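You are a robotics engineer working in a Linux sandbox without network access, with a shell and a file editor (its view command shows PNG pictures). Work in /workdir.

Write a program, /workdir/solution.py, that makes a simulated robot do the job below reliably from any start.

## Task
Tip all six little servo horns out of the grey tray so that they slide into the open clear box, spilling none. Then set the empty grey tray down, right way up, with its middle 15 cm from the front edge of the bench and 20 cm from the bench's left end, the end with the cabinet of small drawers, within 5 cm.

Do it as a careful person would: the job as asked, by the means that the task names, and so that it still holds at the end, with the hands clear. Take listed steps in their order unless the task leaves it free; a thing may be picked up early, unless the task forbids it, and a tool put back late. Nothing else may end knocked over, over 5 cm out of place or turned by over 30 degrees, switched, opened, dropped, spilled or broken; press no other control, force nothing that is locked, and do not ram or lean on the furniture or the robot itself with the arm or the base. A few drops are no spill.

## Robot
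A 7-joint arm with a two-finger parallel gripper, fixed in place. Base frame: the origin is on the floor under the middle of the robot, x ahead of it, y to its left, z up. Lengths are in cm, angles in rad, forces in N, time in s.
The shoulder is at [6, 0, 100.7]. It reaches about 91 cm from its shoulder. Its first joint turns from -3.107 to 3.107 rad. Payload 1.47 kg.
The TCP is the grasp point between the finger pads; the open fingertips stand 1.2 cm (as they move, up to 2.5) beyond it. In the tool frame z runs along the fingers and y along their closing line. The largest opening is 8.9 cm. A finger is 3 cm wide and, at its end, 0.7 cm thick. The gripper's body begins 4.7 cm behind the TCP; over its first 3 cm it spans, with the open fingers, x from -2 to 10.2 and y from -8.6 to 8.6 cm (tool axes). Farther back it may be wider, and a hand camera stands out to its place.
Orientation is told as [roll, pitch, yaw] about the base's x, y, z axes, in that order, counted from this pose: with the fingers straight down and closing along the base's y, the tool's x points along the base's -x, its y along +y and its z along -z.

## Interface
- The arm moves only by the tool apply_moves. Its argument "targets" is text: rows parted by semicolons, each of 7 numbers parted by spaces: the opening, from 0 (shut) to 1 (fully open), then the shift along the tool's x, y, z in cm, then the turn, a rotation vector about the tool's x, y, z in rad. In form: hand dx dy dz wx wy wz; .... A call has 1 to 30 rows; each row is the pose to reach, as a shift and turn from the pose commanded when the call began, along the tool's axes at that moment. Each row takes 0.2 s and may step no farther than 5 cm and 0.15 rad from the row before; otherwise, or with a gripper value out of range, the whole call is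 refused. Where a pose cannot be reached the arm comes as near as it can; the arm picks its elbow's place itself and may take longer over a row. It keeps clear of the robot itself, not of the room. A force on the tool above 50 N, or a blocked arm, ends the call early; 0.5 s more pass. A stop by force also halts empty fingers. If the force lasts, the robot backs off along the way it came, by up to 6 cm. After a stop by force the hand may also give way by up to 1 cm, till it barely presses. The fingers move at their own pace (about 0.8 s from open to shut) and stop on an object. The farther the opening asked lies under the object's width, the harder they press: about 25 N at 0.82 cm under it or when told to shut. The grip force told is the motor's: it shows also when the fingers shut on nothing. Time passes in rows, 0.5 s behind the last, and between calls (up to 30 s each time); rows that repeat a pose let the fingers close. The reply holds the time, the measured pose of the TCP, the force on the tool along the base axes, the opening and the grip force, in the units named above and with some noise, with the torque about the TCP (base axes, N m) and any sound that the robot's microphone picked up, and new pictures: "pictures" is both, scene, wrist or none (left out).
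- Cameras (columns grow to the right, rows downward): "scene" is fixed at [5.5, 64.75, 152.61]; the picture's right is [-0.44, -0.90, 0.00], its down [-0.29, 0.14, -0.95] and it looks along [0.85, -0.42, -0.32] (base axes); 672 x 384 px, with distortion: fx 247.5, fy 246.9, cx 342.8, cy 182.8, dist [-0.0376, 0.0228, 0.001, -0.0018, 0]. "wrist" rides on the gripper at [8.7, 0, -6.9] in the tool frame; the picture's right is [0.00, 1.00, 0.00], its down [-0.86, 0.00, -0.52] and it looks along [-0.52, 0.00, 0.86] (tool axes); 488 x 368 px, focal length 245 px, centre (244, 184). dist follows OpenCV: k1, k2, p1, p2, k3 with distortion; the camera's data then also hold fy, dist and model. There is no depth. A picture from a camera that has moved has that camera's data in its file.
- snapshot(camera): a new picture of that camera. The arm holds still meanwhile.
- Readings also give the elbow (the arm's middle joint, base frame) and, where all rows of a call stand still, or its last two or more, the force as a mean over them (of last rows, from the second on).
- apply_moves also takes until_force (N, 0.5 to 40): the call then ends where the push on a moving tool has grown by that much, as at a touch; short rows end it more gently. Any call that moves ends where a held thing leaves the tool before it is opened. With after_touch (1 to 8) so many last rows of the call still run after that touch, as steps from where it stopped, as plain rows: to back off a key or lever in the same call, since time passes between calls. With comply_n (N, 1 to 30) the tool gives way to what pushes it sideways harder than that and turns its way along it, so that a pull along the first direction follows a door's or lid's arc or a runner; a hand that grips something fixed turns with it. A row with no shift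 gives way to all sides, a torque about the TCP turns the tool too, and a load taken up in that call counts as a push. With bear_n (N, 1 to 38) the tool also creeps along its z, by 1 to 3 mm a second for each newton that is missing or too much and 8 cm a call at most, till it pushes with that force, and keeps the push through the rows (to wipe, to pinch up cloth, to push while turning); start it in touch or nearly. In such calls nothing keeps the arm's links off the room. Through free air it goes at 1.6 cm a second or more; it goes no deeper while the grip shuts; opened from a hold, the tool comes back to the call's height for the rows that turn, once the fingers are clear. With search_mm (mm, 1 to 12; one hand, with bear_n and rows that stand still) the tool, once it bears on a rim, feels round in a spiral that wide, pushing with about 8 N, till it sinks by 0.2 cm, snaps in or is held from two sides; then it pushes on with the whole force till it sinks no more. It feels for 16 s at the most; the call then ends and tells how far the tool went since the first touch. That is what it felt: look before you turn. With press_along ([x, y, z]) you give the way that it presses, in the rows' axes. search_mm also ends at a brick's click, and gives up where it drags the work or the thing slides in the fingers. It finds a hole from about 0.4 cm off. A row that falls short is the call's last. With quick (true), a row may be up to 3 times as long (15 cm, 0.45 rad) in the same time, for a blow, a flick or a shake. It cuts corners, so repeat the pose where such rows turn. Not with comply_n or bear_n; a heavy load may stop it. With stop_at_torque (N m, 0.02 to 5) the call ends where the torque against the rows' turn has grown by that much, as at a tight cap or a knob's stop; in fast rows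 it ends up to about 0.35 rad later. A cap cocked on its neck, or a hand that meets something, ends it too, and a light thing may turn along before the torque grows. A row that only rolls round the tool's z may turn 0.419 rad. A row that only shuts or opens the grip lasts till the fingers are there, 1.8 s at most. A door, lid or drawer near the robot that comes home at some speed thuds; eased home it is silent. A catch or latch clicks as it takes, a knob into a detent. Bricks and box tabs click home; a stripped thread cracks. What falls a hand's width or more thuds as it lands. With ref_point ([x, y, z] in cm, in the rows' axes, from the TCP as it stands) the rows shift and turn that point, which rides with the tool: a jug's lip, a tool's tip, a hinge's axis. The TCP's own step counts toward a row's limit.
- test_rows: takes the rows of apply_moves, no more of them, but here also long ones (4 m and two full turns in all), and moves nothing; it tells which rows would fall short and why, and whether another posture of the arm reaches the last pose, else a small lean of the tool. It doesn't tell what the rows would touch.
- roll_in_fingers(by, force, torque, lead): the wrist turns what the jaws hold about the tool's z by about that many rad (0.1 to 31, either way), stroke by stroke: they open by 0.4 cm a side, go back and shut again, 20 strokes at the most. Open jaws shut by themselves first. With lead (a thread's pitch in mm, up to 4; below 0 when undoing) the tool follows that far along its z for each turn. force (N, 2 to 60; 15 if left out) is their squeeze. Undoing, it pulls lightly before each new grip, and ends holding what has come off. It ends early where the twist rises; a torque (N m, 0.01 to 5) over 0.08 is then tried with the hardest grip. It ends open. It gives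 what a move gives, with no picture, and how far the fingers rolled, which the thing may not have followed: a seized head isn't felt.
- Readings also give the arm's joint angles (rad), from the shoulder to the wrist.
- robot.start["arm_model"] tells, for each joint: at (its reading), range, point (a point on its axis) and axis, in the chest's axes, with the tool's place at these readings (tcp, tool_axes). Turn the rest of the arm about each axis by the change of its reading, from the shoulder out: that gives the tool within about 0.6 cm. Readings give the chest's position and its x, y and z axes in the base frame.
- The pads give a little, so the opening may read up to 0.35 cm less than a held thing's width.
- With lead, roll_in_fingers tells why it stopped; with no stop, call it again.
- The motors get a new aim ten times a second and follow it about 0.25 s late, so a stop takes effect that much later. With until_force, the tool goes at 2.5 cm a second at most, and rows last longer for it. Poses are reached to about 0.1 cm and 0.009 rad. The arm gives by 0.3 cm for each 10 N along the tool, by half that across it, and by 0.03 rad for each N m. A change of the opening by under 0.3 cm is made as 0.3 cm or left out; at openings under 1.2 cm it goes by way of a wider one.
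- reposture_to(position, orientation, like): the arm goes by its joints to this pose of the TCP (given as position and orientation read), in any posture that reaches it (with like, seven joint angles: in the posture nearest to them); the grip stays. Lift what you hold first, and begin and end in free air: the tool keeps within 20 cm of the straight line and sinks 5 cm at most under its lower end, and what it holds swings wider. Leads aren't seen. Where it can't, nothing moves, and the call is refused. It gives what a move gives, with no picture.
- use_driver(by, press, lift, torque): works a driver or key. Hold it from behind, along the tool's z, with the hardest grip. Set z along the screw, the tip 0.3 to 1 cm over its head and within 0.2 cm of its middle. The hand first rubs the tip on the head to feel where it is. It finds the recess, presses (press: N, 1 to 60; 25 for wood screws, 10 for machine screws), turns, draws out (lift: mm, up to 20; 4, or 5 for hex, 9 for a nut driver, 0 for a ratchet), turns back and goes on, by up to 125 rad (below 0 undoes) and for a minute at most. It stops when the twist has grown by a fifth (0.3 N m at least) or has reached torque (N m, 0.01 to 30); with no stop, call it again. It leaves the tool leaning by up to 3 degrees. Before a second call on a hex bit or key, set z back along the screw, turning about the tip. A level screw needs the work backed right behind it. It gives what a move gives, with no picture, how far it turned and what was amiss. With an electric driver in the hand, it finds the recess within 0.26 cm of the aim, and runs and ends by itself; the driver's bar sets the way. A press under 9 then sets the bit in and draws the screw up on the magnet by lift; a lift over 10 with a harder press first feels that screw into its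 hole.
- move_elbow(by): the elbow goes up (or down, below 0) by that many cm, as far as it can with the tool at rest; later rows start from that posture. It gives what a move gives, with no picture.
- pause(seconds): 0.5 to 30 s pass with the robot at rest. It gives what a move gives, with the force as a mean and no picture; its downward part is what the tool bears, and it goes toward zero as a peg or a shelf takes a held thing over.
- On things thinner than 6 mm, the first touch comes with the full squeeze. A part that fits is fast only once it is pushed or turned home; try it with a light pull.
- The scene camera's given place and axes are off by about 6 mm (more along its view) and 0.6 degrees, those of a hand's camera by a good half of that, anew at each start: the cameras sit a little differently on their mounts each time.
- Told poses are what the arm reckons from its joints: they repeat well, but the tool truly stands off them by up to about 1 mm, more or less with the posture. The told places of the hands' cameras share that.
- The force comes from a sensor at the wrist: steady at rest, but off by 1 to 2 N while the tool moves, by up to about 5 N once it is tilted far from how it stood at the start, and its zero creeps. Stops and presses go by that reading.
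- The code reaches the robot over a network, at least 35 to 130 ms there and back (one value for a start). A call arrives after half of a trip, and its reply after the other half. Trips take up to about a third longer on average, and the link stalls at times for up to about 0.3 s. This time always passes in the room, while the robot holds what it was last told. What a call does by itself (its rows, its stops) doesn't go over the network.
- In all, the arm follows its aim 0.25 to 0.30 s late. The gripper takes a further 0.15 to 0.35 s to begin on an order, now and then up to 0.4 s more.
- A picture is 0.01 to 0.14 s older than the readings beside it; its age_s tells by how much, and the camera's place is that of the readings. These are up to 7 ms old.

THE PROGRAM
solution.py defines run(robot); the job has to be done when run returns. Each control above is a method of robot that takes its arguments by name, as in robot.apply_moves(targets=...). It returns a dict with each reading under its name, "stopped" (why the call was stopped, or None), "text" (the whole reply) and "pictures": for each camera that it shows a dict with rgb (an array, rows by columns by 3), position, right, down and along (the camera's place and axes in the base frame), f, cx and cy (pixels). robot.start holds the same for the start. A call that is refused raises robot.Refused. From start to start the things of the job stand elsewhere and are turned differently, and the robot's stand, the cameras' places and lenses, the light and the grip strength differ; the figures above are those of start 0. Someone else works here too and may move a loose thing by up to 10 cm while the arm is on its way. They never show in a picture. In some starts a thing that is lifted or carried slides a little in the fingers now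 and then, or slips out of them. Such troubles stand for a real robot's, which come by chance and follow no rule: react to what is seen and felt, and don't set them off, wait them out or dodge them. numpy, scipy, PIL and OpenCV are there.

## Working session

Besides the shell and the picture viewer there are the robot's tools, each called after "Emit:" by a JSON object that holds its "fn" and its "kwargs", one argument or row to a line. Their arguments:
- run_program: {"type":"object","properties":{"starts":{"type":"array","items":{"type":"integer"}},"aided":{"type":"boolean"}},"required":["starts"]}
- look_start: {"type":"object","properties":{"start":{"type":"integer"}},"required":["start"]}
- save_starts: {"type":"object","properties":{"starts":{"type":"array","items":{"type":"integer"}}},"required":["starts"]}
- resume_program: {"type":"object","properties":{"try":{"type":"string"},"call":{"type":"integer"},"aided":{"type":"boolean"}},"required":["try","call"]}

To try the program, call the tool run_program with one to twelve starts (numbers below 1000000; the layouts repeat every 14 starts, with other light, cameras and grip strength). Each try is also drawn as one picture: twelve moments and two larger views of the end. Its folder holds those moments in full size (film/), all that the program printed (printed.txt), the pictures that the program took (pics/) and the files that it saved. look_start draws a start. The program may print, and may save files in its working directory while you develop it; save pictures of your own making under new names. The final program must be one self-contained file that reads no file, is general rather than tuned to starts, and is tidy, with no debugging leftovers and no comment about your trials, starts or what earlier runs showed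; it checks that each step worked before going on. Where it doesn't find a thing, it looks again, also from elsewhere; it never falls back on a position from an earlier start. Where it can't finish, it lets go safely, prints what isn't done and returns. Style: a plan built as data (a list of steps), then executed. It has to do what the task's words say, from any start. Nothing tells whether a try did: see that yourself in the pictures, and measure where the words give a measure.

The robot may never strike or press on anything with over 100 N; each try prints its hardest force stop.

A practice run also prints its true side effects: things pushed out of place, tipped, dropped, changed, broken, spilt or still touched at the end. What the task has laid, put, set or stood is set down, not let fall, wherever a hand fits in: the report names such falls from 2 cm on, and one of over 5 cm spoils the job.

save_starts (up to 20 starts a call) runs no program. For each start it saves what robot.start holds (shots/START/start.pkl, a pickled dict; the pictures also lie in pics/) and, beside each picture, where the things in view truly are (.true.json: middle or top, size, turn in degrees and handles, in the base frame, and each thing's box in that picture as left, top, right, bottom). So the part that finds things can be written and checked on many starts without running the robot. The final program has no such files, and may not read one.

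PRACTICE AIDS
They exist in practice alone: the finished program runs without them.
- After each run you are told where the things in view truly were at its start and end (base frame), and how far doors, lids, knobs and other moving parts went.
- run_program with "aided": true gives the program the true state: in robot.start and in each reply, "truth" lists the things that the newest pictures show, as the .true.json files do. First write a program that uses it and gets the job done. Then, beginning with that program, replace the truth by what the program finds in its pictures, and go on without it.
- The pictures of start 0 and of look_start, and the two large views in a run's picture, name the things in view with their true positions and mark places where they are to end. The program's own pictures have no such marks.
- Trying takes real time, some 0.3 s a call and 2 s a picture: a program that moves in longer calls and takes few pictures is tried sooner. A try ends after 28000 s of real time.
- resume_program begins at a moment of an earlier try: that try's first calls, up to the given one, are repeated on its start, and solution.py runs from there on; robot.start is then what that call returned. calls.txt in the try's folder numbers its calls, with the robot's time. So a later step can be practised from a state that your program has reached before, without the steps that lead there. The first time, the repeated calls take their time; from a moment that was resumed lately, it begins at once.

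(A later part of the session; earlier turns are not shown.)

View /workdir/a.png

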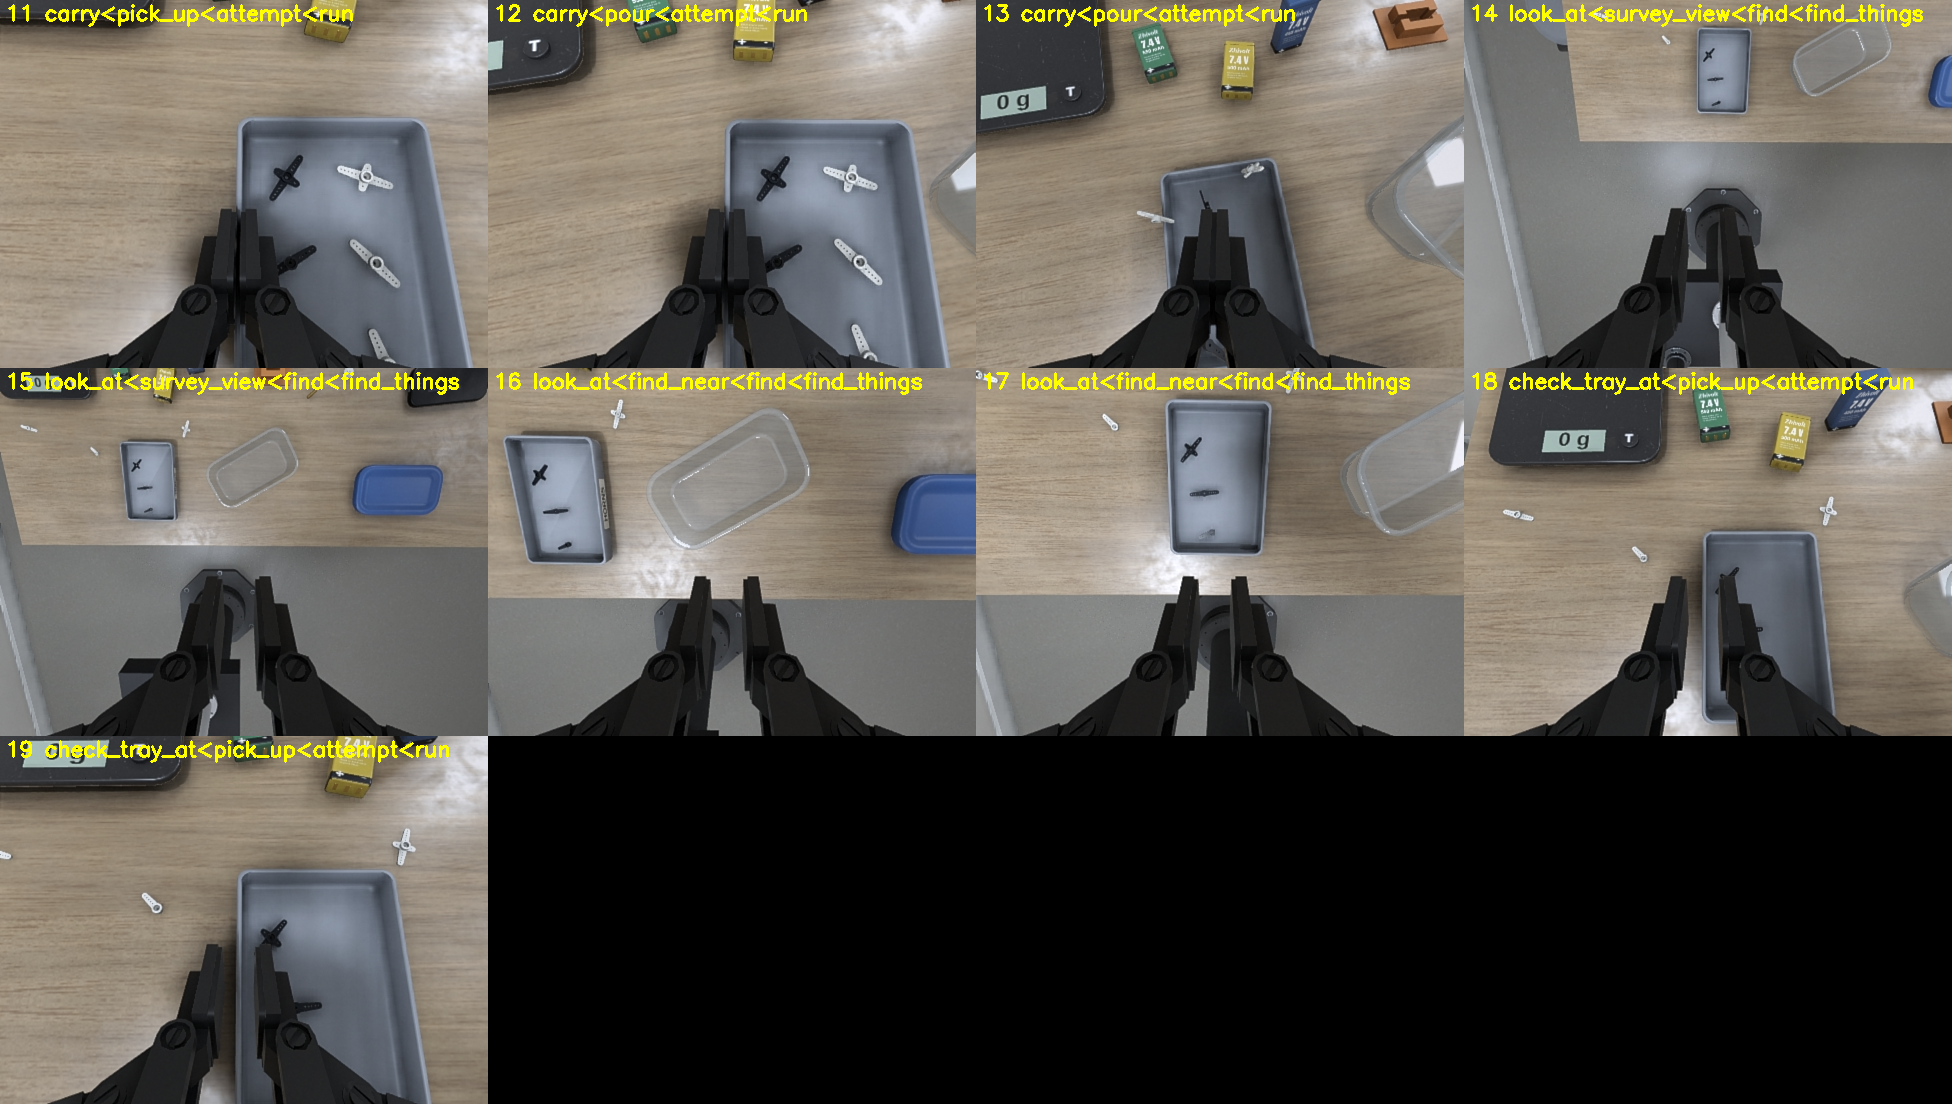

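```bash
cd /workdir && ls && ls src && wc -l src/* && cat build.sh
```

```text
a.png
b.png
build.sh
inhand.py
kin.py
log.txt
pics
rep.py
runs
s0.png
sheet.py
shots
sol_dbg.py
solution.py
src
src_v1
src_v2
src_v3
start0
t_box.py
t_box2.py
t_boxh.py
t_col.py
t_diag.py
t_diag2.py
t_hand.py
t_horn.py
t_horn2.py
t_horn3.py
t_horn4.py
t_horn5.py
t_plan.py
t_plan2.py
t_score.py
t_search.py
t_search2.py
t_spill.py
t_stress.py
t_stress2.py
t_stress3.py
t_vis.py
tools_m.py
verify.py
w0.png
w1.png
00_head.py
10_geometry.py
20_vision.py
30_planning.py
40_arm.py
50_job.py
x_aided.py
x_debug.py
   35 src/00_head.py
  124 src/10_geometry.py
  283 src/20_vision.py
  240 src/30_planning.py
   96 src/40_arm.py
  281 src/50_job.py
   65 src/x_aided.py
   57 src/x_debug.py
 1181 total
cd /workdir
python3 - "$@" <<'P'
import sys,glob
parts=[open(f).read().strip('\n') for f in sorted(glob.glob('src/[0-9]*.py'))]
s='\n\n\n'.join(parts)+'\n'
if len(sys.argv)>1: s+=open('src/x_debug.py').read()
open('solution.py','w').write(s)
P
python3 -c "import solution"
```

```bash
cd /workdir && bash build.sh && sed -n 1,420p solution.py
```

```text
"""Tip the servo horns from the grey tray into the clear box, then put the tray in its place.

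Lengths are in cm and angles in rad. The frame of the tray and of the box has its origin in the
middle of the underside, x along the long side and z up.
"""
import itertools
from collections import namedtuple

import cv2
import numpy as np
from scipy import ndimage
from scipy.spatial.transform import Rotation

X, Y, Z = np.eye(3)
DEGREE = np.pi / 180

# The job and its things.
GOAL_FROM_FRONT, GOAL_FROM_LEFT = 15.0, 20.0
TRAY = (15.0, 10.0, 2.2)
TRAY_WALL = 0.4
BOX = (16.2, 9.0, 6.1)

# The hand, in tool axes.
FINGERS_DOWN = np.diag([-1.0, 1.0, -1.0])
FINGER_CORNER = np.array([-1.5, 0.0, 2.5])
FINGERS_OUTLINE = [[1.7, side * y, z] for side in (1, -1)  # as the camera sees them when nearly shut
                   for y, z in [(1.9, 2.9), (2.6, -0.3), (3.2, -2.2), (6.5, -4.0), (9.0, -5.5)][::side]]
CAMERA_PLACE = np.array([8.7, 0.0, -6.9])
SIGHT_LEAN = 0.285   # between the fingers and a line of sight that passes well clear of them
HAND_BALLS = np.array([  # x, y, z and radius of the balls that enclose it behind the fingers
    [0, 2.2, -2.5, 2.0], [0, -2.2, -2.5, 2.0], [0, 4.0, -6.5, 2.3], [0, -4.0, -6.5, 2.3],
    [0, 0, -8, 3.8], [0, 2, -12, 4.2], [0, -2, -12, 4.2], [0, 0, -17, 4.8], [0, 0, -22, 5.0],
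    [-4.5, 0, -10.5, 2.8], [6, 0, -10.5, 1.5], [9.3, 0, -7.9, 2.2]])
LINK_RADIUS = 5.5


# ---------------------------------------------------------------- geometry

def turn(axis, angle):
    """Rotations (..., 3, 3) about one axis, by an angle or an array of angles."""
    x, y, z = axis
    k = np.array([[0, -z, y], [z, 0, -x], [-y, x, 0]], float)
    angle = np.asarray(angle, float)[..., None, None]
    return np.eye(3) + np.sin(angle) * k + (1 - np.cos(angle)) * (k @ k)


def frame(rotation, origin):
    """Poses (..., 4, 4) from rotations and origins."""
    origin = np.asarray(origin, float)
    pose = np.zeros(np.broadcast_shapes(rotation.shape[:-2], origin.shape[:-1]) + (4, 4))
    pose[..., :3, :3] = rotation
    pose[..., :3, 3] = origin
    pose[..., 3, 3] = 1
    return pose


def carried(pose, points):
    """Points (n, 3) given in a frame, in the axes that the frame's pose is given in."""
    return np.asarray(points, float) @ np.swapaxes(pose[..., :3, :3], -1, -2) + pose[..., None, :3, 3]


def shifted(pose, by):
    return frame(pose[..., :3, :3], pose[..., :3, 3] + by)


def standing(x, y, z, yaw):
    return frame(turn(Z, yaw), [x, y, z])


def yaw_of(pose):
    return np.arctan2(pose[1, 0], pose[0, 0])


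def wrapped(angle, period=2 * np.pi):
    return (angle + period / 2) % period - period / 2


def rotvec(rotation):
    flat = Rotation.from_matrix(rotation.reshape(-1, 3, 3)).as_rotvec()
    return flat.reshape(rotation.shape[:-1])


def apart(a, b):
    """Distance and angle between two poses."""
    return (np.linalg.norm(b[:3, 3] - a[:3, 3]),
            np.linalg.norm(rotvec(a[:3, :3].T @ b[:3, :3])))


def between(a, b, count):
    """The count poses that lead evenly from a (left out) to b."""
    part = np.arange(1, count + 1)[:, None] / count
    spin = Rotation.from_rotvec(part * rotvec(a[:3, :3].T @ b[:3, :3])).as_matrix()
    return frame(a[:3, :3] @ spin, a[:3, 3] + part * (b[:3, 3] - a[:3, 3]))


def block_corners(size):
    return np.array(list(itertools.product((-0.5, 0.5), (-0.5, 0.5), (0, 1)))) * size


def gap_to_block(points, pose, size):
    """Distance of points from a block that stands on the origin of pose; below 0 inside."""
    local = (points - pose[:3, 3]) @ pose[:3, :3] - [0, 0, size[2] / 2]
    out = np.abs(local) - np.array(size) / 2
    return np.linalg.norm(np.maximum(out, 0), axis=-1) + np.minimum(out.max(axis=-1), 0)


class Kinematics:
    """Foretells the arm's joints along many tool paths at once."""

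    def __init__(self, start):
        model = start["arm_model"]
        chest = frame(np.array(start["chest axes"]).T, start["chest position"])
        self.at = np.array(model["at"])
        self.limits = np.array(model["range"])
        self.points = carried(chest, model["point"])
        axes = np.array(model["axis"]) @ chest[:3, :3].T
        self.axes = axes / np.linalg.norm(axes, axis=1, keepdims=True)
        self.tool = chest @ frame(np.array(model["tool_axes"]).T, model["tcp"])
        bent = np.tile(self.at, (100, 1))
        bent[:, 3] = np.linspace(*self.limits[3], 100)
        self.span = np.linalg.norm(self.forward(bent)[1][:, 5] - self.points[0], axis=1).max()

    def forward(self, joints):
        """Tool poses (n, 4, 4), joint places and joint axes (n, 7, 3) for joints (n, 7)."""
        pose = np.tile(np.eye(4), (len(joints), 1, 1))
        places, axes = [], []
        for point, axis, angle in zip(self.points, self.axes, (joints - self.at).T):
            places.append(pose[:, :3, :3] @ point + pose[:, :3, 3])
            axes.append(pose[:, :3, :3] @ axis)
            spin = turn(axis, angle)
            pose = pose @ frame(spin, point - spin @ point)
        return pose @ self.tool, np.stack(places, 1), np.stack(axes, 1)

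    def follow(self, joints, paths):
        """Joints, joint places and misses (cm) along paths (n, m, 4, 4), by least joint motion."""
        lever = 30.0
        joints = np.broadcast_to(joints, (len(paths), 7)).copy()
        pose, places, axes = self.forward(joints)
        trace = []
        for aim in np.swapaxes(paths, 0, 1):
            for _ in range(3):
                spin = np.cross(pose[:, :3, :3], aim[:, :3, :3], axis=1).sum(axis=2) / 2
                error = np.hstack([aim[:, :3, 3] - pose[:, :3, 3], lever * spin])
                effect = np.concatenate([np.cross(axes, pose[:, None, :3, 3] - places), lever * axes], 2)
                gram = np.swapaxes(effect, 1, 2) @ effect + 0.5 * np.eye(6)
                change = (effect @ np.linalg.solve(gram, error[..., None]))[..., 0]
                joints = np.clip(joints + np.clip(change, -0.4, 0.4), *self.limits.T)
                pose, places, axes = self.forward(joints)
            trace.append((joints, places, np.linalg.norm(error, axis=1)))
        return [np.stack(column, 1) for column in zip(*trace)]

    def relaxed(self, pose):
        """Joints for a tool pose with the elbow up and the hand's camera outward; None if out of reach."""
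        ahead, left, _ = pose[:3, 3] - self.points[0]
        seed = np.array([[np.arctan2(left, ahead), 0.2, 0, 1.7, 0, 1.0, 0]])
        angles, _, misses = self.follow(seed, between(self.forward(seed)[0][0], pose, 16)[None])
        room = np.minimum(angles[0, -1] - self.limits[:, 0], self.limits[:, 1] - angles[0, -1]).min()
        wrist = self.forward(angles[:, -1])[1][0, 5]
        slack = self.span - np.linalg.norm(wrist - self.points[0])
        return angles[0, -1] if misses[0, -1] < 0.1 and room > 0.1 and slack > 0.8 else None


# ---------------------------------------------------------------- vision

# blue and spread: how much bluer a thing is than the wood; white: how much bluer a white horn is than its floor
Kind = namedtuple("Kind", "name size rounding taper blue spread white")
TRAY_KIND = Kind("grey tray", TRAY, 0.7, 0.0, 0.35, 0.17, -0.05)
BOX_KIND = Kind("clear box", BOX, 2.4, 0.8, 0.16, 0.13, 0.06)
Sighting = namedtuple("Sighting", "pose score")
SURE = 0.6    # the score from which a thing counts as seen
DARK = -0.7   # the log brightness under which a thing counts as black


class View:
    """A picture of the hand's camera, as maps of log blueness and log brightness."""

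    def __init__(self, picture, tool, mount_error=np.zeros(3)):
        axes = np.column_stack([picture[name] for name in ("right", "down", "along")])
        self.camera = frame(axes, picture["position"] + tool[:3, :3] @ mount_error)
        self.tool = tool
        self.focal = picture["f"]
        self.centre = np.array([picture["cx"], picture["cy"]]) - 0.5
        rgb = cv2.GaussianBlur(picture["rgb"].astype(np.float32), (0, 0), 1.0) + 8
        self.blue = np.log(rgb[..., 2] / rgb[..., 0])
        self.light = np.log(rgb.mean(axis=2) / np.median(rgb))
        self.hide(self.pixels(carried(tool, FINGERS_OUTLINE)))

    def hide(self, polygon):
        hidden = cv2.fillPoly(np.zeros(self.blue.shape, np.uint8), [polygon.astype(np.int32)], 1) > 0
        self.blue[hidden] = self.light[hidden] = np.nan

    def hide_thing(self, pose, size, margin):
        corners = block_corners(np.add(size, 2 * margin)) - margin * Z
        self.hide(cv2.convexHull(self.pixels(carried(pose, corners)).astype(np.int32)))

    def pixels(self, points):
        local = (points - self.camera[:3, 3]) @ self.camera[:3, :3]
        return self.centre + self.focal * local[..., :2] / np.maximum(local[..., 2:], 1e-3)

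    def at(self, channel, points):
        """The values of a map at points of the room; nan where these aren't seen."""
        place = self.pixels(points)
        return ndimage.map_coordinates(channel, [place[..., 1], place[..., 0]], order=1, cval=np.nan)


def grid(*ranges):
    return np.stack(np.meshgrid(*ranges, indexing="ij"), axis=-1)


def level_grid(middle, half_x, half_y, step):
    return middle + grid(np.arange(-half_x, half_x, step), np.arange(-half_y, half_y, step), [0.0])[:, :, 0]


def outline(kind, spacing):
    """Points round a thing's rim, at height 0, and their outward normals."""
    half = np.array(kind.size[:2]) / 2 - kind.rounding
    points, normals = [], []
    for quarter in range(4):
        spin = turn(Z, quarter * np.pi / 2)
        out, along = half[quarter % 2], half[1 - quarter % 2]
        for across in np.linspace(-along, along, int(2 * along / spacing) + 2):
            points.append(spin @ [out, across, 0])
            normals.append(spin @ X)
        points.append(spin @ [out, along, 0])
        normals.append(spin @ turn(Z, np.pi / 4) @ X)
    return np.array(points) + kind.rounding * np.array(normals), np.array(normals)


def mean_seen(values, least):
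    """The mean along the last axis; a share of at least least counts, seen or not."""
    seen = np.isfinite(values).sum(axis=-1)
    return np.nansum(values, axis=-1) / np.maximum(seen, least * values.shape[-1])


def silhouette_score(view, wood, kind, poses, band, least=0.7):
    """From 0 to 1: how well a thing at these poses stands out from the wood, band cm to each side."""
    rim, normals = outline(kind, max(2.5 * band, 0.6))
    top, foot = rim + kind.size[2] * Z, rim - kind.taper * normals
    eye = carried(np.linalg.inv(poses), [view.camera[:3, 3]])
    facing = ((eye - top) * (normals - kind.taper / kind.size[2] * Z)).sum(axis=-1, keepdims=True) > 0
    edge = np.where(facing, foot, top)
    inside, outside = (view.at(view.blue, carried(poses, edge + way * band * normals)) - wood for way in (-1, 1))
    outside[outside > 0.45] = np.nan   # an edge before something blue tells nothing
    likeness = np.exp(-((inside - kind.blue) / kind.spread) ** 4)
    floor = carried(poses, 0.6 * foot[::2])
    unlike = ((view.at(view.light, floor) < DARK)
              | (np.abs(view.at(view.blue, floor) - wood - kind.blue) > kind.spread))
    return (mean_seen(likeness * np.tanh(1.5 * (inside - outside) / kind.blue), least)
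            * np.minimum(1.3 * (1 - unlike.mean(axis=-1)), 1))


def climb(score, values, steps, halvings):
    """Climb to the nearest top of score(values (n, k)); gives the values and their score."""
    values, steps = np.array(values, float), np.array(steps, float)
    moves = np.array(list(itertools.product(*[(0, -1, 1) if step else (0,) for step in steps])))
    for _ in range(60):
        scores = score(values + moves * steps)
        best = scores.argmax()
        values = values + moves[best] * steps
        if best == 0:
            if not halvings:
                break
            halvings, steps = halvings - 1, steps / 2
    return values, scores[best]


def upright(values):
    return frame(turn(Z, values[..., 3]), values[..., :3])


def refine(view, wood, kind, pose, free_height=False, least=0.7):
    """Fit an upright thing to the picture, from a pose within a cm or two of it."""
    values = np.r_[pose[:3, 3], yaw_of(pose)]
    finest = 1.8 * np.linalg.norm(view.camera[:3, 3] - values[:3]) / view.focal
    scores = []
    for band, halvings in ((1.0, 0), (0.6, 1), (finest, 3)):
        steps = band * np.array([0.5, 0.5, free_height, 0.07])
        values, score = climb(lambda v: silhouette_score(view, wood, kind, upright(v), band, least),
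                              values, steps, halvings)
        scores.append(score)
    return Sighting(upright(values), scores[1])


def shows_at(view, wood, kind, pose):
    """Whether the visible part of a mostly hidden thing's outline fits a pose."""
    offsets = grid([-0.3, 0, 0.3], [-0.3, 0, 0.3], [0.0], [-0.03, 0, 0.03]).reshape(-1, 4)
    poses = upright(np.r_[pose[:3, 3], yaw_of(pose)] + offsets)
    return silhouette_score(view, wood, kind, poses, 0.4, least=0.15).max() > SURE


def search(view, wood, kind, middle, half_x, half_y):
    """The best match for an upright thing within a level rectangle."""
    values = grid(np.arange(-half_x, half_x + 1, 1.5), np.arange(-half_y, half_y + 1, 1.5), [0.0],
                  np.arange(0, 180, 15) * DEGREE).reshape(-1, 4) + np.r_[middle, 0]
    scores = np.concatenate([silhouette_score(view, wood, kind, upright(part), 1.2)
                             for part in np.array_split(values, len(values) // 4000 + 1)])
    sightings = []
    for _ in range(4):
        best = values[scores.argmax()]
        sightings.append(refine(view, wood, kind, upright(best)))
        scores[(np.linalg.norm(values[:, :2] - best[:2], axis=1) < 3)
               & (np.abs(wrapped(values[:, 3] - best[3], np.pi)) < 0.5)] = -1
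    return max(sightings, key=lambda sighting: sighting.score)


def wood_blueness(view):
    """The bench top is the least blue of the large surfaces."""
    seen = view.blue[np.isfinite(view.blue)]
    return float(np.median(seen[seen < np.percentile(seen, 12) + 0.06]))


def bench_height(views, wood):
    """The height at which two pictures of the bench's grain agree best, and how well they do."""
    middle = (views[0].camera[:3, 3] + views[1].camera[:3, 3]) / 2

    def agreement(height):
        points = level_grid(np.r_[middle[:2] + [10, 0], height], 25, 35, 0.3)
        grains, bare = [], True
        for view in views:
            light = view.at(view.light, points)
            bare = bare & ndimage.binary_erosion(view.at(view.blue, points) < wood + 0.08, iterations=4)
            light = np.nan_to_num(light)
            grains.append(np.clip(light - ndimage.gaussian_filter(light, 2), -0.03, 0.03))
        return np.corrcoef(grains[0][bare], grains[1][bare])[0, 1] if bare.sum() > 2000 else 0.0

    heights = np.arange(middle[2] - 75, middle[2] - 30, 0.5)
    scores = np.array([agreement(height) for height in heights])
    return heights[scores.argmax()], scores.max()


def edge_line(along, across):
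    """Slope and offset of the line that most points lie on, and how many they are."""
    offsets = across - np.linspace(-0.4, 0.4, 81)[:, None] * along
    near = (np.abs(offsets[:, None, :] - offsets[:, ::5, None]) < 0.6).reshape(-1, len(along))
    near = near[near.sum(axis=1).argmax()]
    return (*np.polyfit(along[near], across[near], 1), near.sum())


def bench_frame(view, wood, height):
    """The bench's frame: at its front left top corner, x to the back. None unless both edges show."""
    step = 0.4
    points = level_grid(np.r_[view.camera[:2, 3], height], 45, 60, step)
    blue = view.at(view.blue, points) - wood
    parts, count = ndimage.label(ndimage.binary_opening(blue < 0.085, iterations=2))
    if not count:
        return None
    top = parts == 1 + np.bincount(parts.ravel())[1:].argmax()
    seen = np.isfinite(blue)
    rows, columns = top.argmax(axis=0), top.shape[1] - 1 - top[:, ::-1].argmax(axis=1)
    front = [points[r, c] for c, r in enumerate(rows) if r > 3 and seen[r - 4, c]]
    left = [points[r, c] for r, c in enumerate(columns) if c + 4 < top.shape[1] and seen[r, c + 4]]
    if min(len(front), len(left)) < 15 / step:
        return None
    front, left = np.array(front), np.array(left)
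    lean, ahead, on_front = edge_line(front[:, 1], front[:, 0])
    skew, aside, on_left = edge_line(left[:, 0], left[:, 1])
    if min(on_front, on_left) < 15 / step or abs(lean + skew) > 0.08:
        return None
    corner = np.linalg.solve([[1, -lean], [-skew, 1]], [ahead, aside])
    return standing(*corner, height, -np.arctan(lean))


def rim_score(view, poses, band):
    """From 0 to 1: how well the tray's pale rim shows at these poses, before any background."""
    rim, normals = outline(TRAY_KIND, max(2.5 * band, 0.4))
    rim = rim + TRAY[2] * Z

    def step(channel, inner, outer):
        return (view.at(channel, carried(poses, rim + inner * normals))
                - view.at(channel, carried(poses, rim + outer * normals)))

    outer_edge = np.hypot(step(view.blue, -band, band) / 0.15, step(view.light, -band, band) / 0.5)
    inner_edge = step(view.light, min(band - TRAY_WALL, -TRAY_WALL / 2), -TRAY_WALL - band) / 0.2
    return mean_seen(0.7 * np.tanh(outer_edge) + 0.3 * np.tanh(inner_edge), least=0.5)


def find_in_hand(view, grip):
    """The tray's pose in the fingers, which let it slide and turn only in the plane of their pads."""
    pinch = carried(grip, [FINGER_CORNER])[0] + Z
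    expected = view.tool @ np.linalg.inv(grip)

    def poses(values):
        spin = turn(Y, values[..., 3]) @ turn(X, values[..., 4])
        return expected @ frame(spin, pinch + values[..., :3] - spin @ pinch)

    values = grid(np.arange(-1.8, 1.9, 0.3), [0.0], np.arange(-1.8, 1.0, 0.3),
                  np.arange(-36, 37, 3) * DEGREE, [0.0]).reshape(-1, 5)
    scores = rim_score(view, poses(values), 0.3)
    fits = []
    for guess in values[np.argsort(-scores)[:6]]:
        guess, _ = climb(lambda v: rim_score(view, poses(v), 0.2), guess, [0.1, 0.1, 0.1, 0.02, 0], 0)
        fits.append(climb(lambda v: rim_score(view, poses(v), 0.12), guess, [0.06, 0.06, 0.06, 0.01, 0], 1))
    best, score = max(fits, key=lambda fit: fit[1])
    return Sighting(poses(best), score)


def horn_mask(view, points, wanted, white):
    """Where on a level mm grid a black horn shows, or a white one that is so much bluer than the ground."""
    light, blue = view.at(view.light, points), view.at(view.blue, points)
    seen = wanted & np.isfinite(light)
    if not seen.any():
        return seen
    light = light[tuple(ndimage.distance_transform_edt(~seen, return_distances=False, return_indices=True))]
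    contrast = light - ndimage.median_filter(light, 25, mode="nearest")
    spots = (contrast < -0.5) | ((contrast > 0.12) & ((blue - np.median(blue[seen])) / white > 1))
    parts, _ = ndimage.label(spots & seen)
    return (parts > 0) & (np.bincount(parts.ravel()) >= 25)[parts]


def horn_spots(view, pose, kind):
    """Points (n, 3) on the floor of a tray or box, in its frame, at which a horn shows."""
    half = np.array(kind.size[:2]) / 2 - kind.taper - TRAY_WALL
    points = level_grid(0.6 * Z, *(half - 0.15), 0.1)
    wanted = True
    if kind is TRAY_KIND:   # its walls hide some of the floor
        eye = carried(np.linalg.inv(pose), [view.camera[:3, 3]])[0]
        at_rim = points + (eye - points) * (TRAY[2] - 0.6) / (eye[2] - 0.6)
        wanted = np.all(np.abs(at_rim[..., :2]) < half - 0.25, axis=-1)
    return points[horn_mask(view, carried(pose, points), wanted, kind.white)]
```

```bash
cd /workdir && sed -n 420,760p solution.py
```

```text
class Clutter:
    """Where on the bench there is something other than bare wood and the known things."""
    STEP = 0.5

    def __init__(self, views, wood, bench, known):
        self.bench = bench
        local = grid(np.arange(0, 60, self.STEP), -np.arange(0, 120, self.STEP), [0.0])[:, :, 0]
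        points = carried(bench, local)
        bare = (local[..., 0] < 2) | (local[..., 1] > -2)
        for view in views:
            blue, light = view.at(view.blue, points) - wood, view.at(view.light, points)
            plain = np.abs(blue) < 0.09
            glare = (np.abs(blue - 0.1) < 0.15) & (light > np.median(light[plain]) + 0.15)
            bare |= plain | glare
        for pose, size in known:
            bare |= gap_to_block(points, pose, size) < 3
        self.gaps = self.STEP * ndimage.distance_transform_edt(~ndimage.binary_opening(~bare))

    def gap(self, points):
        """The level distance of points from the nearest clutter."""
        cells = ((points - self.bench[:3, 3]) @ self.bench[:3, :2]) * [1, -1] / self.STEP
        within = np.clip(cells, 0, np.array(self.gaps.shape) - 1).astype(int)
        return np.hypot(self.gaps[within[..., 0], within[..., 1]],
                        self.STEP * np.linalg.norm(np.minimum(cells, 0), axis=-1))


# ---------------------------------------------------------------- planning

CLUTTER_HEIGHT = 6.5         # allowed for whatever else stands near the bench's front
LOW, HIGH = 3.0, BOX[2] + 2.5   # of the carried tray's underside: over bare bench, and over the box
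HOVER = 9.0                  # of the hand over its grip, for a last look
FALL_LINE = 30 * DEGREE      # between the tray's long side and the way that the horns slide
LIP_BACK = 1.5               # of the lip, behind the box's middle
TILTS = np.array([10, 50, 85, 122]) * DEGREE   # arrived, horns gathered, aimed, emptied
LIP_GAPS = np.array([2.5, 2.0, 0.9, 0.7])      # between the tray's lowest corner and the box's rim
LEANS = np.array([45, 35, 55]) * DEGREE        # of the hand at the tray's wall, the best first
EDGE_MARGIN = 10.0           # between the carried tray's middle and the bench's edges, where it can be had
UNFIT = 1000.0               # the cost of a path that lacks the least room

Site = namedtuple("Site", "bench clutter box")
Pickup = namedtuple("Pickup", "cost tray grip")


def grip_on_wall(side, lean, along):
    """The tool's pose in the tray's frame: it pinches a long wall and leans back from the lip."""
    rotation = turn(Y, -lean) @ turn(Z, np.pi) @ FINGERS_DOWN
    corner = np.array([along, side * (TRAY[1] - TRAY_WALL) / 2, TRAY_WALL + 0.1])
    return frame(rotation, corner - rotation @ FINGER_CORNER)


def side_of(grip):
    return np.sign(grip[1, 3])


def depth_of(grip):
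    """How far the fingers reach down the wall."""
    return TRAY[2] - carried(grip, [FINGER_CORNER])[0, 2]


def place_on_wall(side, horns):
    """The cost and the place of a pinch near the tray's balance point, clear of the horns."""
    places = np.arange(-3, 2.1, 0.25)
    near_wall = horns[side * horns[:, 1] > TRAY[1] / 2 - TRAY_WALL - 1.6]
    costs = 0.3 * np.abs(places) + 3 * (np.abs(near_wall[:, 0] - places[:, None]) < 0.8).any(axis=1)
    return costs.min(), places[costs.argmin()]


def lip_of(side):
    """The corner that the horns leave by, across from the grip."""
    return np.array([TRAY[0] / 2 - 0.2, -side * (TRAY[1] / 2 - 0.2), TRAY[2]])


def tipped(side, states):
    """Tray poses for states (..., 5): the lip's x and y, the tray's least z, heading and tilt."""
    rotation = turn(Z, states[..., 3]) @ turn(Y, states[..., 4]) @ turn(Z, side * FALL_LINE)
    lip = states[..., :3] + TRAY[2] * np.maximum(np.cos(states[..., 4:]), 0) * Z
    return frame(rotation, lip - rotation @ lip_of(side))


def state_of(side, tray):
    axes = tray[:3, :3] @ turn(Z, -side * FALL_LINE)
    heading, tilt = np.arctan2(-axes[0, 1], axes[1, 1]), np.arctan2(-axes[2, 0], axes[2, 2])
    return np.r_[carried(tray, [lip_of(side)])[0] - TRAY[2] * max(np.cos(tilt), 0) * Z, heading, tilt]


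def legs_of(side, states, counts):
    """The legs of a way through states (..., k, 5), as counts[i] tray poses on leg i."""
    legs = []
    for i, count in enumerate(counts):
        part = np.arange(1, count + 1)[:, None] / count
        legs.append(tipped(side, states[..., i, None, :] * (1 - part) + states[..., i + 1, None, :] * part))
    return legs


def on_bench(site, points):
    """Points in the bench's frame."""
    return (points - site.bench[:3, 3]) @ site.bench[:3, :3]


def clutter_room(site, points):
    above = np.maximum(points[..., 2] - site.bench[2, 3] - CLUTTER_HEIGHT, 0)
    return np.hypot(site.clutter.gap(points), above)


def tray_room(site, trays):
    """The gap between trays (..., 4, 4) and the box or the clutter, whichever is nearer."""
    floor = grid(np.linspace(-0.5, 0.5, 7), np.linspace(-0.5, 0.5, 5), [0.0]).reshape(-1, 3) * TRAY
    points = carried(trays, np.vstack([floor, block_corners(TRAY)]))
    return np.minimum(gap_to_block(points, site.box, BOX), clutter_room(site, points)).min(axis=-1)


def edge_cost(site, trays, margin):
    """Grows as the tray's middle comes nearer than margin to the bench's edges."""
    behind, left, _ = np.moveaxis(on_bench(site, trays[..., :3, 3]), -1, 0)
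    return np.maximum(margin - np.minimum(behind, -left), 0)


def shortfall(room, least, ample):
    """A cost for each row of rooms: 0 if all are ample, growing as one shrinks, UNFIT below the least."""
    room = room.reshape(len(room), -1).min(axis=1)
    return 5 * np.maximum((ample - room) / (ample - least), 0) ** 2 + UNFIT * (room < least)


def strain(kinematics, joints, paths, site):
    """The cost of each tool path (n, m, 4, 4) in reach and clearance, and the joints at its end."""
    angles, places, misses = kinematics.follow(joints, paths)
    shoulder, elbow, wrist, flange = kinematics.points[0], places[:, :, 3], places[:, :, 5], places[:, :, 6]
    links = np.stack([wrist, flange, (elbow + 3 * wrist) / 4, (elbow + wrist) / 2], axis=2)
    balls = np.concatenate([carried(paths, HAND_BALLS[:, :3]), links], axis=2)
    radii = np.r_[HAND_BALLS[:, 3], [LINK_RADIUS] * links.shape[2]]
    behind, _, height = np.moveaxis(on_bench(site, balls), -1, 0)
    limits = kinematics.limits
    rooms = (  # each with the least and with an ample amount of it
        (np.hypot(np.minimum(behind, 0), np.maximum(height, 0)) - radii, 1.5, 4.5),
        (clutter_room(site, balls) - radii, 0.0, 2.0),
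        (gap_to_block(balls, site.box, BOX) - radii, 0.7, 3.0),
        (np.linalg.norm(balls[:, :, :-2, :2] - shoulder[:2], axis=-1), 17.0, 22.0),
        (np.minimum(angles - limits[:, 0], limits[:, 1] - angles), 0.08, 0.45),
        (kinematics.span - np.linalg.norm(wrist - shoulder, axis=-1), 0.3, 3.0),
        (-np.abs(np.diff(angles, axis=1)), -0.6, -0.25),
        (-misses, -0.3, -0.1))
    return sum(shortfall(*room) for room in rooms), angles[:, -1]


def lift_path(tray, site):
    """Tray poses: just off the bench, then away from its edge and from the box."""
    shifts = np.array([[x, y, 1.5] for x in (0, -2, 2, 4, 6) for y in (0, -2, 2)])
    choices = shifted(tray, shifts)
    costs = (2 * np.maximum(2.5 - tray_room(site, choices), 0) + edge_cost(site, choices, EDGE_MARGIN)
             + 0.2 * np.linalg.norm(shifts[:, :2], axis=1))
    return choices[[0, costs.argmin()]]


def heading_choices(heading, box):
    """Headings (n, 4) for a pour that begins from this one, and the cost of each; across the box is best."""
    choices, costs = [], []
    across, step = yaw_of(box) + np.pi / 2, 15 * DEGREE
    for first in heading + np.arange(-8, 9, 2) * step:
        lasts = first + wrapped(across - first, step) + np.arange(-11, 12) * step
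        for last, early in itertools.product(lasts, (0.3, 0.65, 1)):
            choices.append([first, first + early * (last - first), last, last])
            costs.append((wrapped(last - across, np.pi) / (20 * DEGREE)) ** 2 + 0.2 * abs(first - heading)
                         + 0.5 * (1 - early) * abs(last - first))
    return np.array(choices), np.array(costs)


def last_free(site, side, start, ends):
    """The states (n, 5) up to which a low, level tray has room on its straight ways to the ends."""
    ways = start + np.linspace(0, 1, 16)[:, None] * (ends[:, None] - start)
    ways[..., 2], ways[..., 4] = site.bench[2, 3] + LOW, 0
    free = np.cumprod(tray_room(site, tipped(side, ways[:, 1:])) > 1.8, axis=1)
    return ways[np.arange(len(ways)), free.sum(axis=1)]


def plan_pour(kinematics, joints, grip, tray, site):
    """The cost and the legs of the best pour: bring, rise, and one leg to each of TILTS.

    The full tray is kept low over the bare bench for as long as it can be, where a slip does no harm.
    """
    side, box = side_of(grip), site.box
    now = state_of(side, tray)
    headings, costs = heading_choices(now[3], box)
    last = headings[:, -1:]
    columns = (box[0, 3] - LIP_BACK * np.cos(last), box[1, 3] - LIP_BACK * np.sin(last),
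               box[2, 3] + BOX[2] + LIP_GAPS, headings, TILTS)
    pours = np.stack(np.broadcast_arrays(*columns), axis=-1)
    beside = last_free(site, side, now, pours[:, 0])
    approaches = np.stack(np.broadcast_arrays(now, beside, beside + [0, 0, HIGH - LOW, 0, 0]), axis=1)
    states = np.concatenate([approaches, pours], axis=1)
    legs = legs_of(side, states, (8, 2, 6, 12, 12, 6))
    paths = np.concatenate(legs, axis=1)
    aloft = np.concatenate([legs[1][:, -1:], *legs[2:]], axis=1)[..., :3, 3]
    costs += (strain(kinematics, joints, paths @ grip, site)[0]
              + 0.3 * np.linalg.norm(np.diff(aloft, axis=1), axis=-1).sum(axis=1)
              + 0.4 * edge_cost(site, paths, EDGE_MARGIN).max(axis=1))
    return costs.min(), legs_of(side, states[costs.argmin()], (10, 2, 4, 14, 10, 18))


def plan_placing(kinematics, joints, grip, tray, site, places, place_costs):
    """The cost and the legs of the best way to over one of the places: rise, clear the box, arrive."""
    side = side_of(grip)
    now = state_of(side, tray)
    states, costs = [], []
    turns = np.arange(-160, 161, 20) * DEGREE
    shapes = [(LOW, 0.5), (HIGH, 0.6), (HIGH, 1.0)]   # the height of travel, and for how much of the way
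    for (place, cost), angle, (height, share) in itertools.product(zip(places, place_costs), turns, shapes):
        heading = now[3] + angle
        end = np.r_[place + turn(Z, heading + side * FALL_LINE) @ lip_of(side) * [1, 1, 0], heading, 0]
        risen = np.r_[now[:2], max(now[2], place[2] + height), now[3], min(now[4], TILTS[1])]
        clear = risen + share * (end - risen)
        clear[2] = place[2] + height
        states.append([now, risen, clear, end + [0, 0, LOW, 0, 0], end])
        costs.append(cost + 0.5 * abs(angle) + 0.1 * height * share)
    states = np.array(states)
    paths = np.concatenate(legs_of(side, states, (3, 12, 8, 1)), axis=1)
    room = tray_room(site, paths)
    costs += (strain(kinematics, joints, paths @ grip, site)[0]
              + 0.4 * edge_cost(site, paths, EDGE_MARGIN).max(axis=1)
              + shortfall(room[:, 3:], 0.8, 2.0) + shortfall(room[:, -1], 1.0, 4.0))
    return costs.min(), legs_of(side, states[costs.argmin()], (3, 12, 8))


def goal_of(bench):
    return carried(bench, [[GOAL_FROM_FRONT, -GOAL_FROM_LEFT, 0]])[0]


def plan_to_goal(kinematics, joints, grip, tray, site):
    shifts = np.array([[0, 0, 0], [-2, 0, 0], [2, 0, 0], [0, 2, 0], [-1.4, 1.4, 0]])
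    return plan_placing(kinematics, joints, grip, tray, site, goal_of(site.bench) + shifts,
                        np.linalg.norm(shifts, axis=1))


def plan_to_free_place(kinematics, joints, grip, tray, site):
    left = on_bench(site, tray[:3, 3])[1]
    places = grid([11.0, 17.0], np.minimum(left + np.arange(-16, 33, 8), -12), [0.0]).reshape(-1, 3)
    places = carried(site.bench, places)
    return plan_placing(kinematics, joints, grip, tray, site, places,
                        0.3 * np.linalg.norm(places[:, :2] - tray[:2, 3], axis=1))


def free_below(kinematics, joints, grip, tray, site):
    """Whether the tray can be stood on the bench right where it is."""
    below = standing(*tray[:2, 3], site.bench[2, 3], yaw_of(tray))
    return (tray[2, 2] > np.cos(15 * DEGREE) and tray_room(site, below) > 0.8 and not edge_cost(site, below, 6)
            and strain(kinematics, joints, (between(tray, below, 4) @ grip)[None], site)[0][0] < UNFIT)


def plan_pickup(kinematics, tray, horns, site, plan_onward):
    """The grip with which the arm has most room for the lift and for what follows it, or None."""
    pickups = []
    for half_turns, side, lean in itertools.product((0, 1), (1, -1), LEANS):
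        spin = turn(Z, half_turns * np.pi)
        pose = tray @ frame(spin, [0, 0, 0])
        cost, along = place_on_wall(side, horns @ spin)
        grip = grip_on_wall(side, lean, along)
        hover = shifted(pose @ grip, HOVER * Z)
        joints = kinematics.relaxed(hover)
        if joints is None:
            continue
        lift = lift_path(pose, site)
        path = np.concatenate([between(hover, pose @ grip, 4), lift @ grip])
        more, ends = strain(kinematics, joints, path[None], site)
        if more[0] < UNFIT:
            cost += more[0] + plan_onward(kinematics, ends[0], grip, lift[-1], site)[0]
            pickups.append(Pickup(cost + abs(lean - LEANS[0]) / (10 * DEGREE), pose, grip))
    return min((pickup for pickup in pickups if pickup.cost < UNFIT), key=lambda p: p.cost, default=None)


# ---------------------------------------------------------------- the arm

READY = 0.17   # the opening that fits round the tray's wall


class Trouble(Exception):
    """A step did not work out."""


def evenly(start, waypoints, step, swing):
    """Poses through the waypoints that lie less than step cm and swing rad apart."""
    poses = []
    for last, waypoint in zip([start, *waypoints], waypoints):
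        distance, angle = apart(last, waypoint)
        poses.extend(between(last, waypoint, int(max(distance / step, angle / swing)) + 1))
    return np.array(poses)


class Arm:
    """Moves the tool through poses given in the base frame."""

    def __init__(self, robot):
        self.robot = robot
        self.kinematics = Kinematics(robot.start)
        self.reading = robot.start
        self.opening = 1.0
        self.mount_error = np.zeros(3)   # of the hand's camera, in tool axes

    @property
    def tool(self):
        spin = Rotation.from_euler("xyz", self.reading["orientation"]).as_matrix()
        return frame(spin @ FINGERS_DOWN, self.reading["position"])

    @property
    def joints(self):
        return np.array(self.reading["joint angles"])

    @property
    def pinching(self):
        return self.opening == 0 and self.reading["width"] > 0.1

    def send(self, poses, **options):
        """One call of rows; gives the reason if it was stopped."""
        steps = np.linalg.inv(self.tool) @ poses
        table = np.c_[np.full(len(steps), self.opening), steps[:, :3, 3], rotvec(steps[:, :3, :3])]
        rows = "; ".join(" ".join(f"{value:.4f}" for value in row) for row in table)
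        try:
            self.reading = self.robot.apply_moves(targets=rows, **options)
        except self.robot.Refused as refusal:
            raise Trouble(f"a move was refused ({refusal})") from refusal
        return self.reading["stopped"]

    def expect(self, pose, stopped):
        distance, angle = apart(self.tool, pose)
        if stopped or distance > 1.0 or angle > 0.06:
            raise Trouble(stopped or "the arm fell short of its aim")

    def drive(self, waypoints, step=3.0, swing=0.12):
        poses = evenly(self.tool, waypoints, step, swing)
        for batch in np.array_split(poses, -(-len(poses) // 22)):
            self.expect(batch[-1], self.send(evenly(self.tool, batch, 4.9, 0.145)))

    def feel_down(self, depth, step, force):
        """Sink by at most depth, step cm a row; True if something was touched."""
        poses = evenly(self.tool, [shifted(self.tool, -depth * Z)], step, 1.0)
        return any(self.send(batch, until_force=force) for batch in np.array_split(poses, -(-len(poses) // 30)))

    def set_opening(self, opening):
        self.opening = opening
        self.send(np.array([self.tool] * 2))
```

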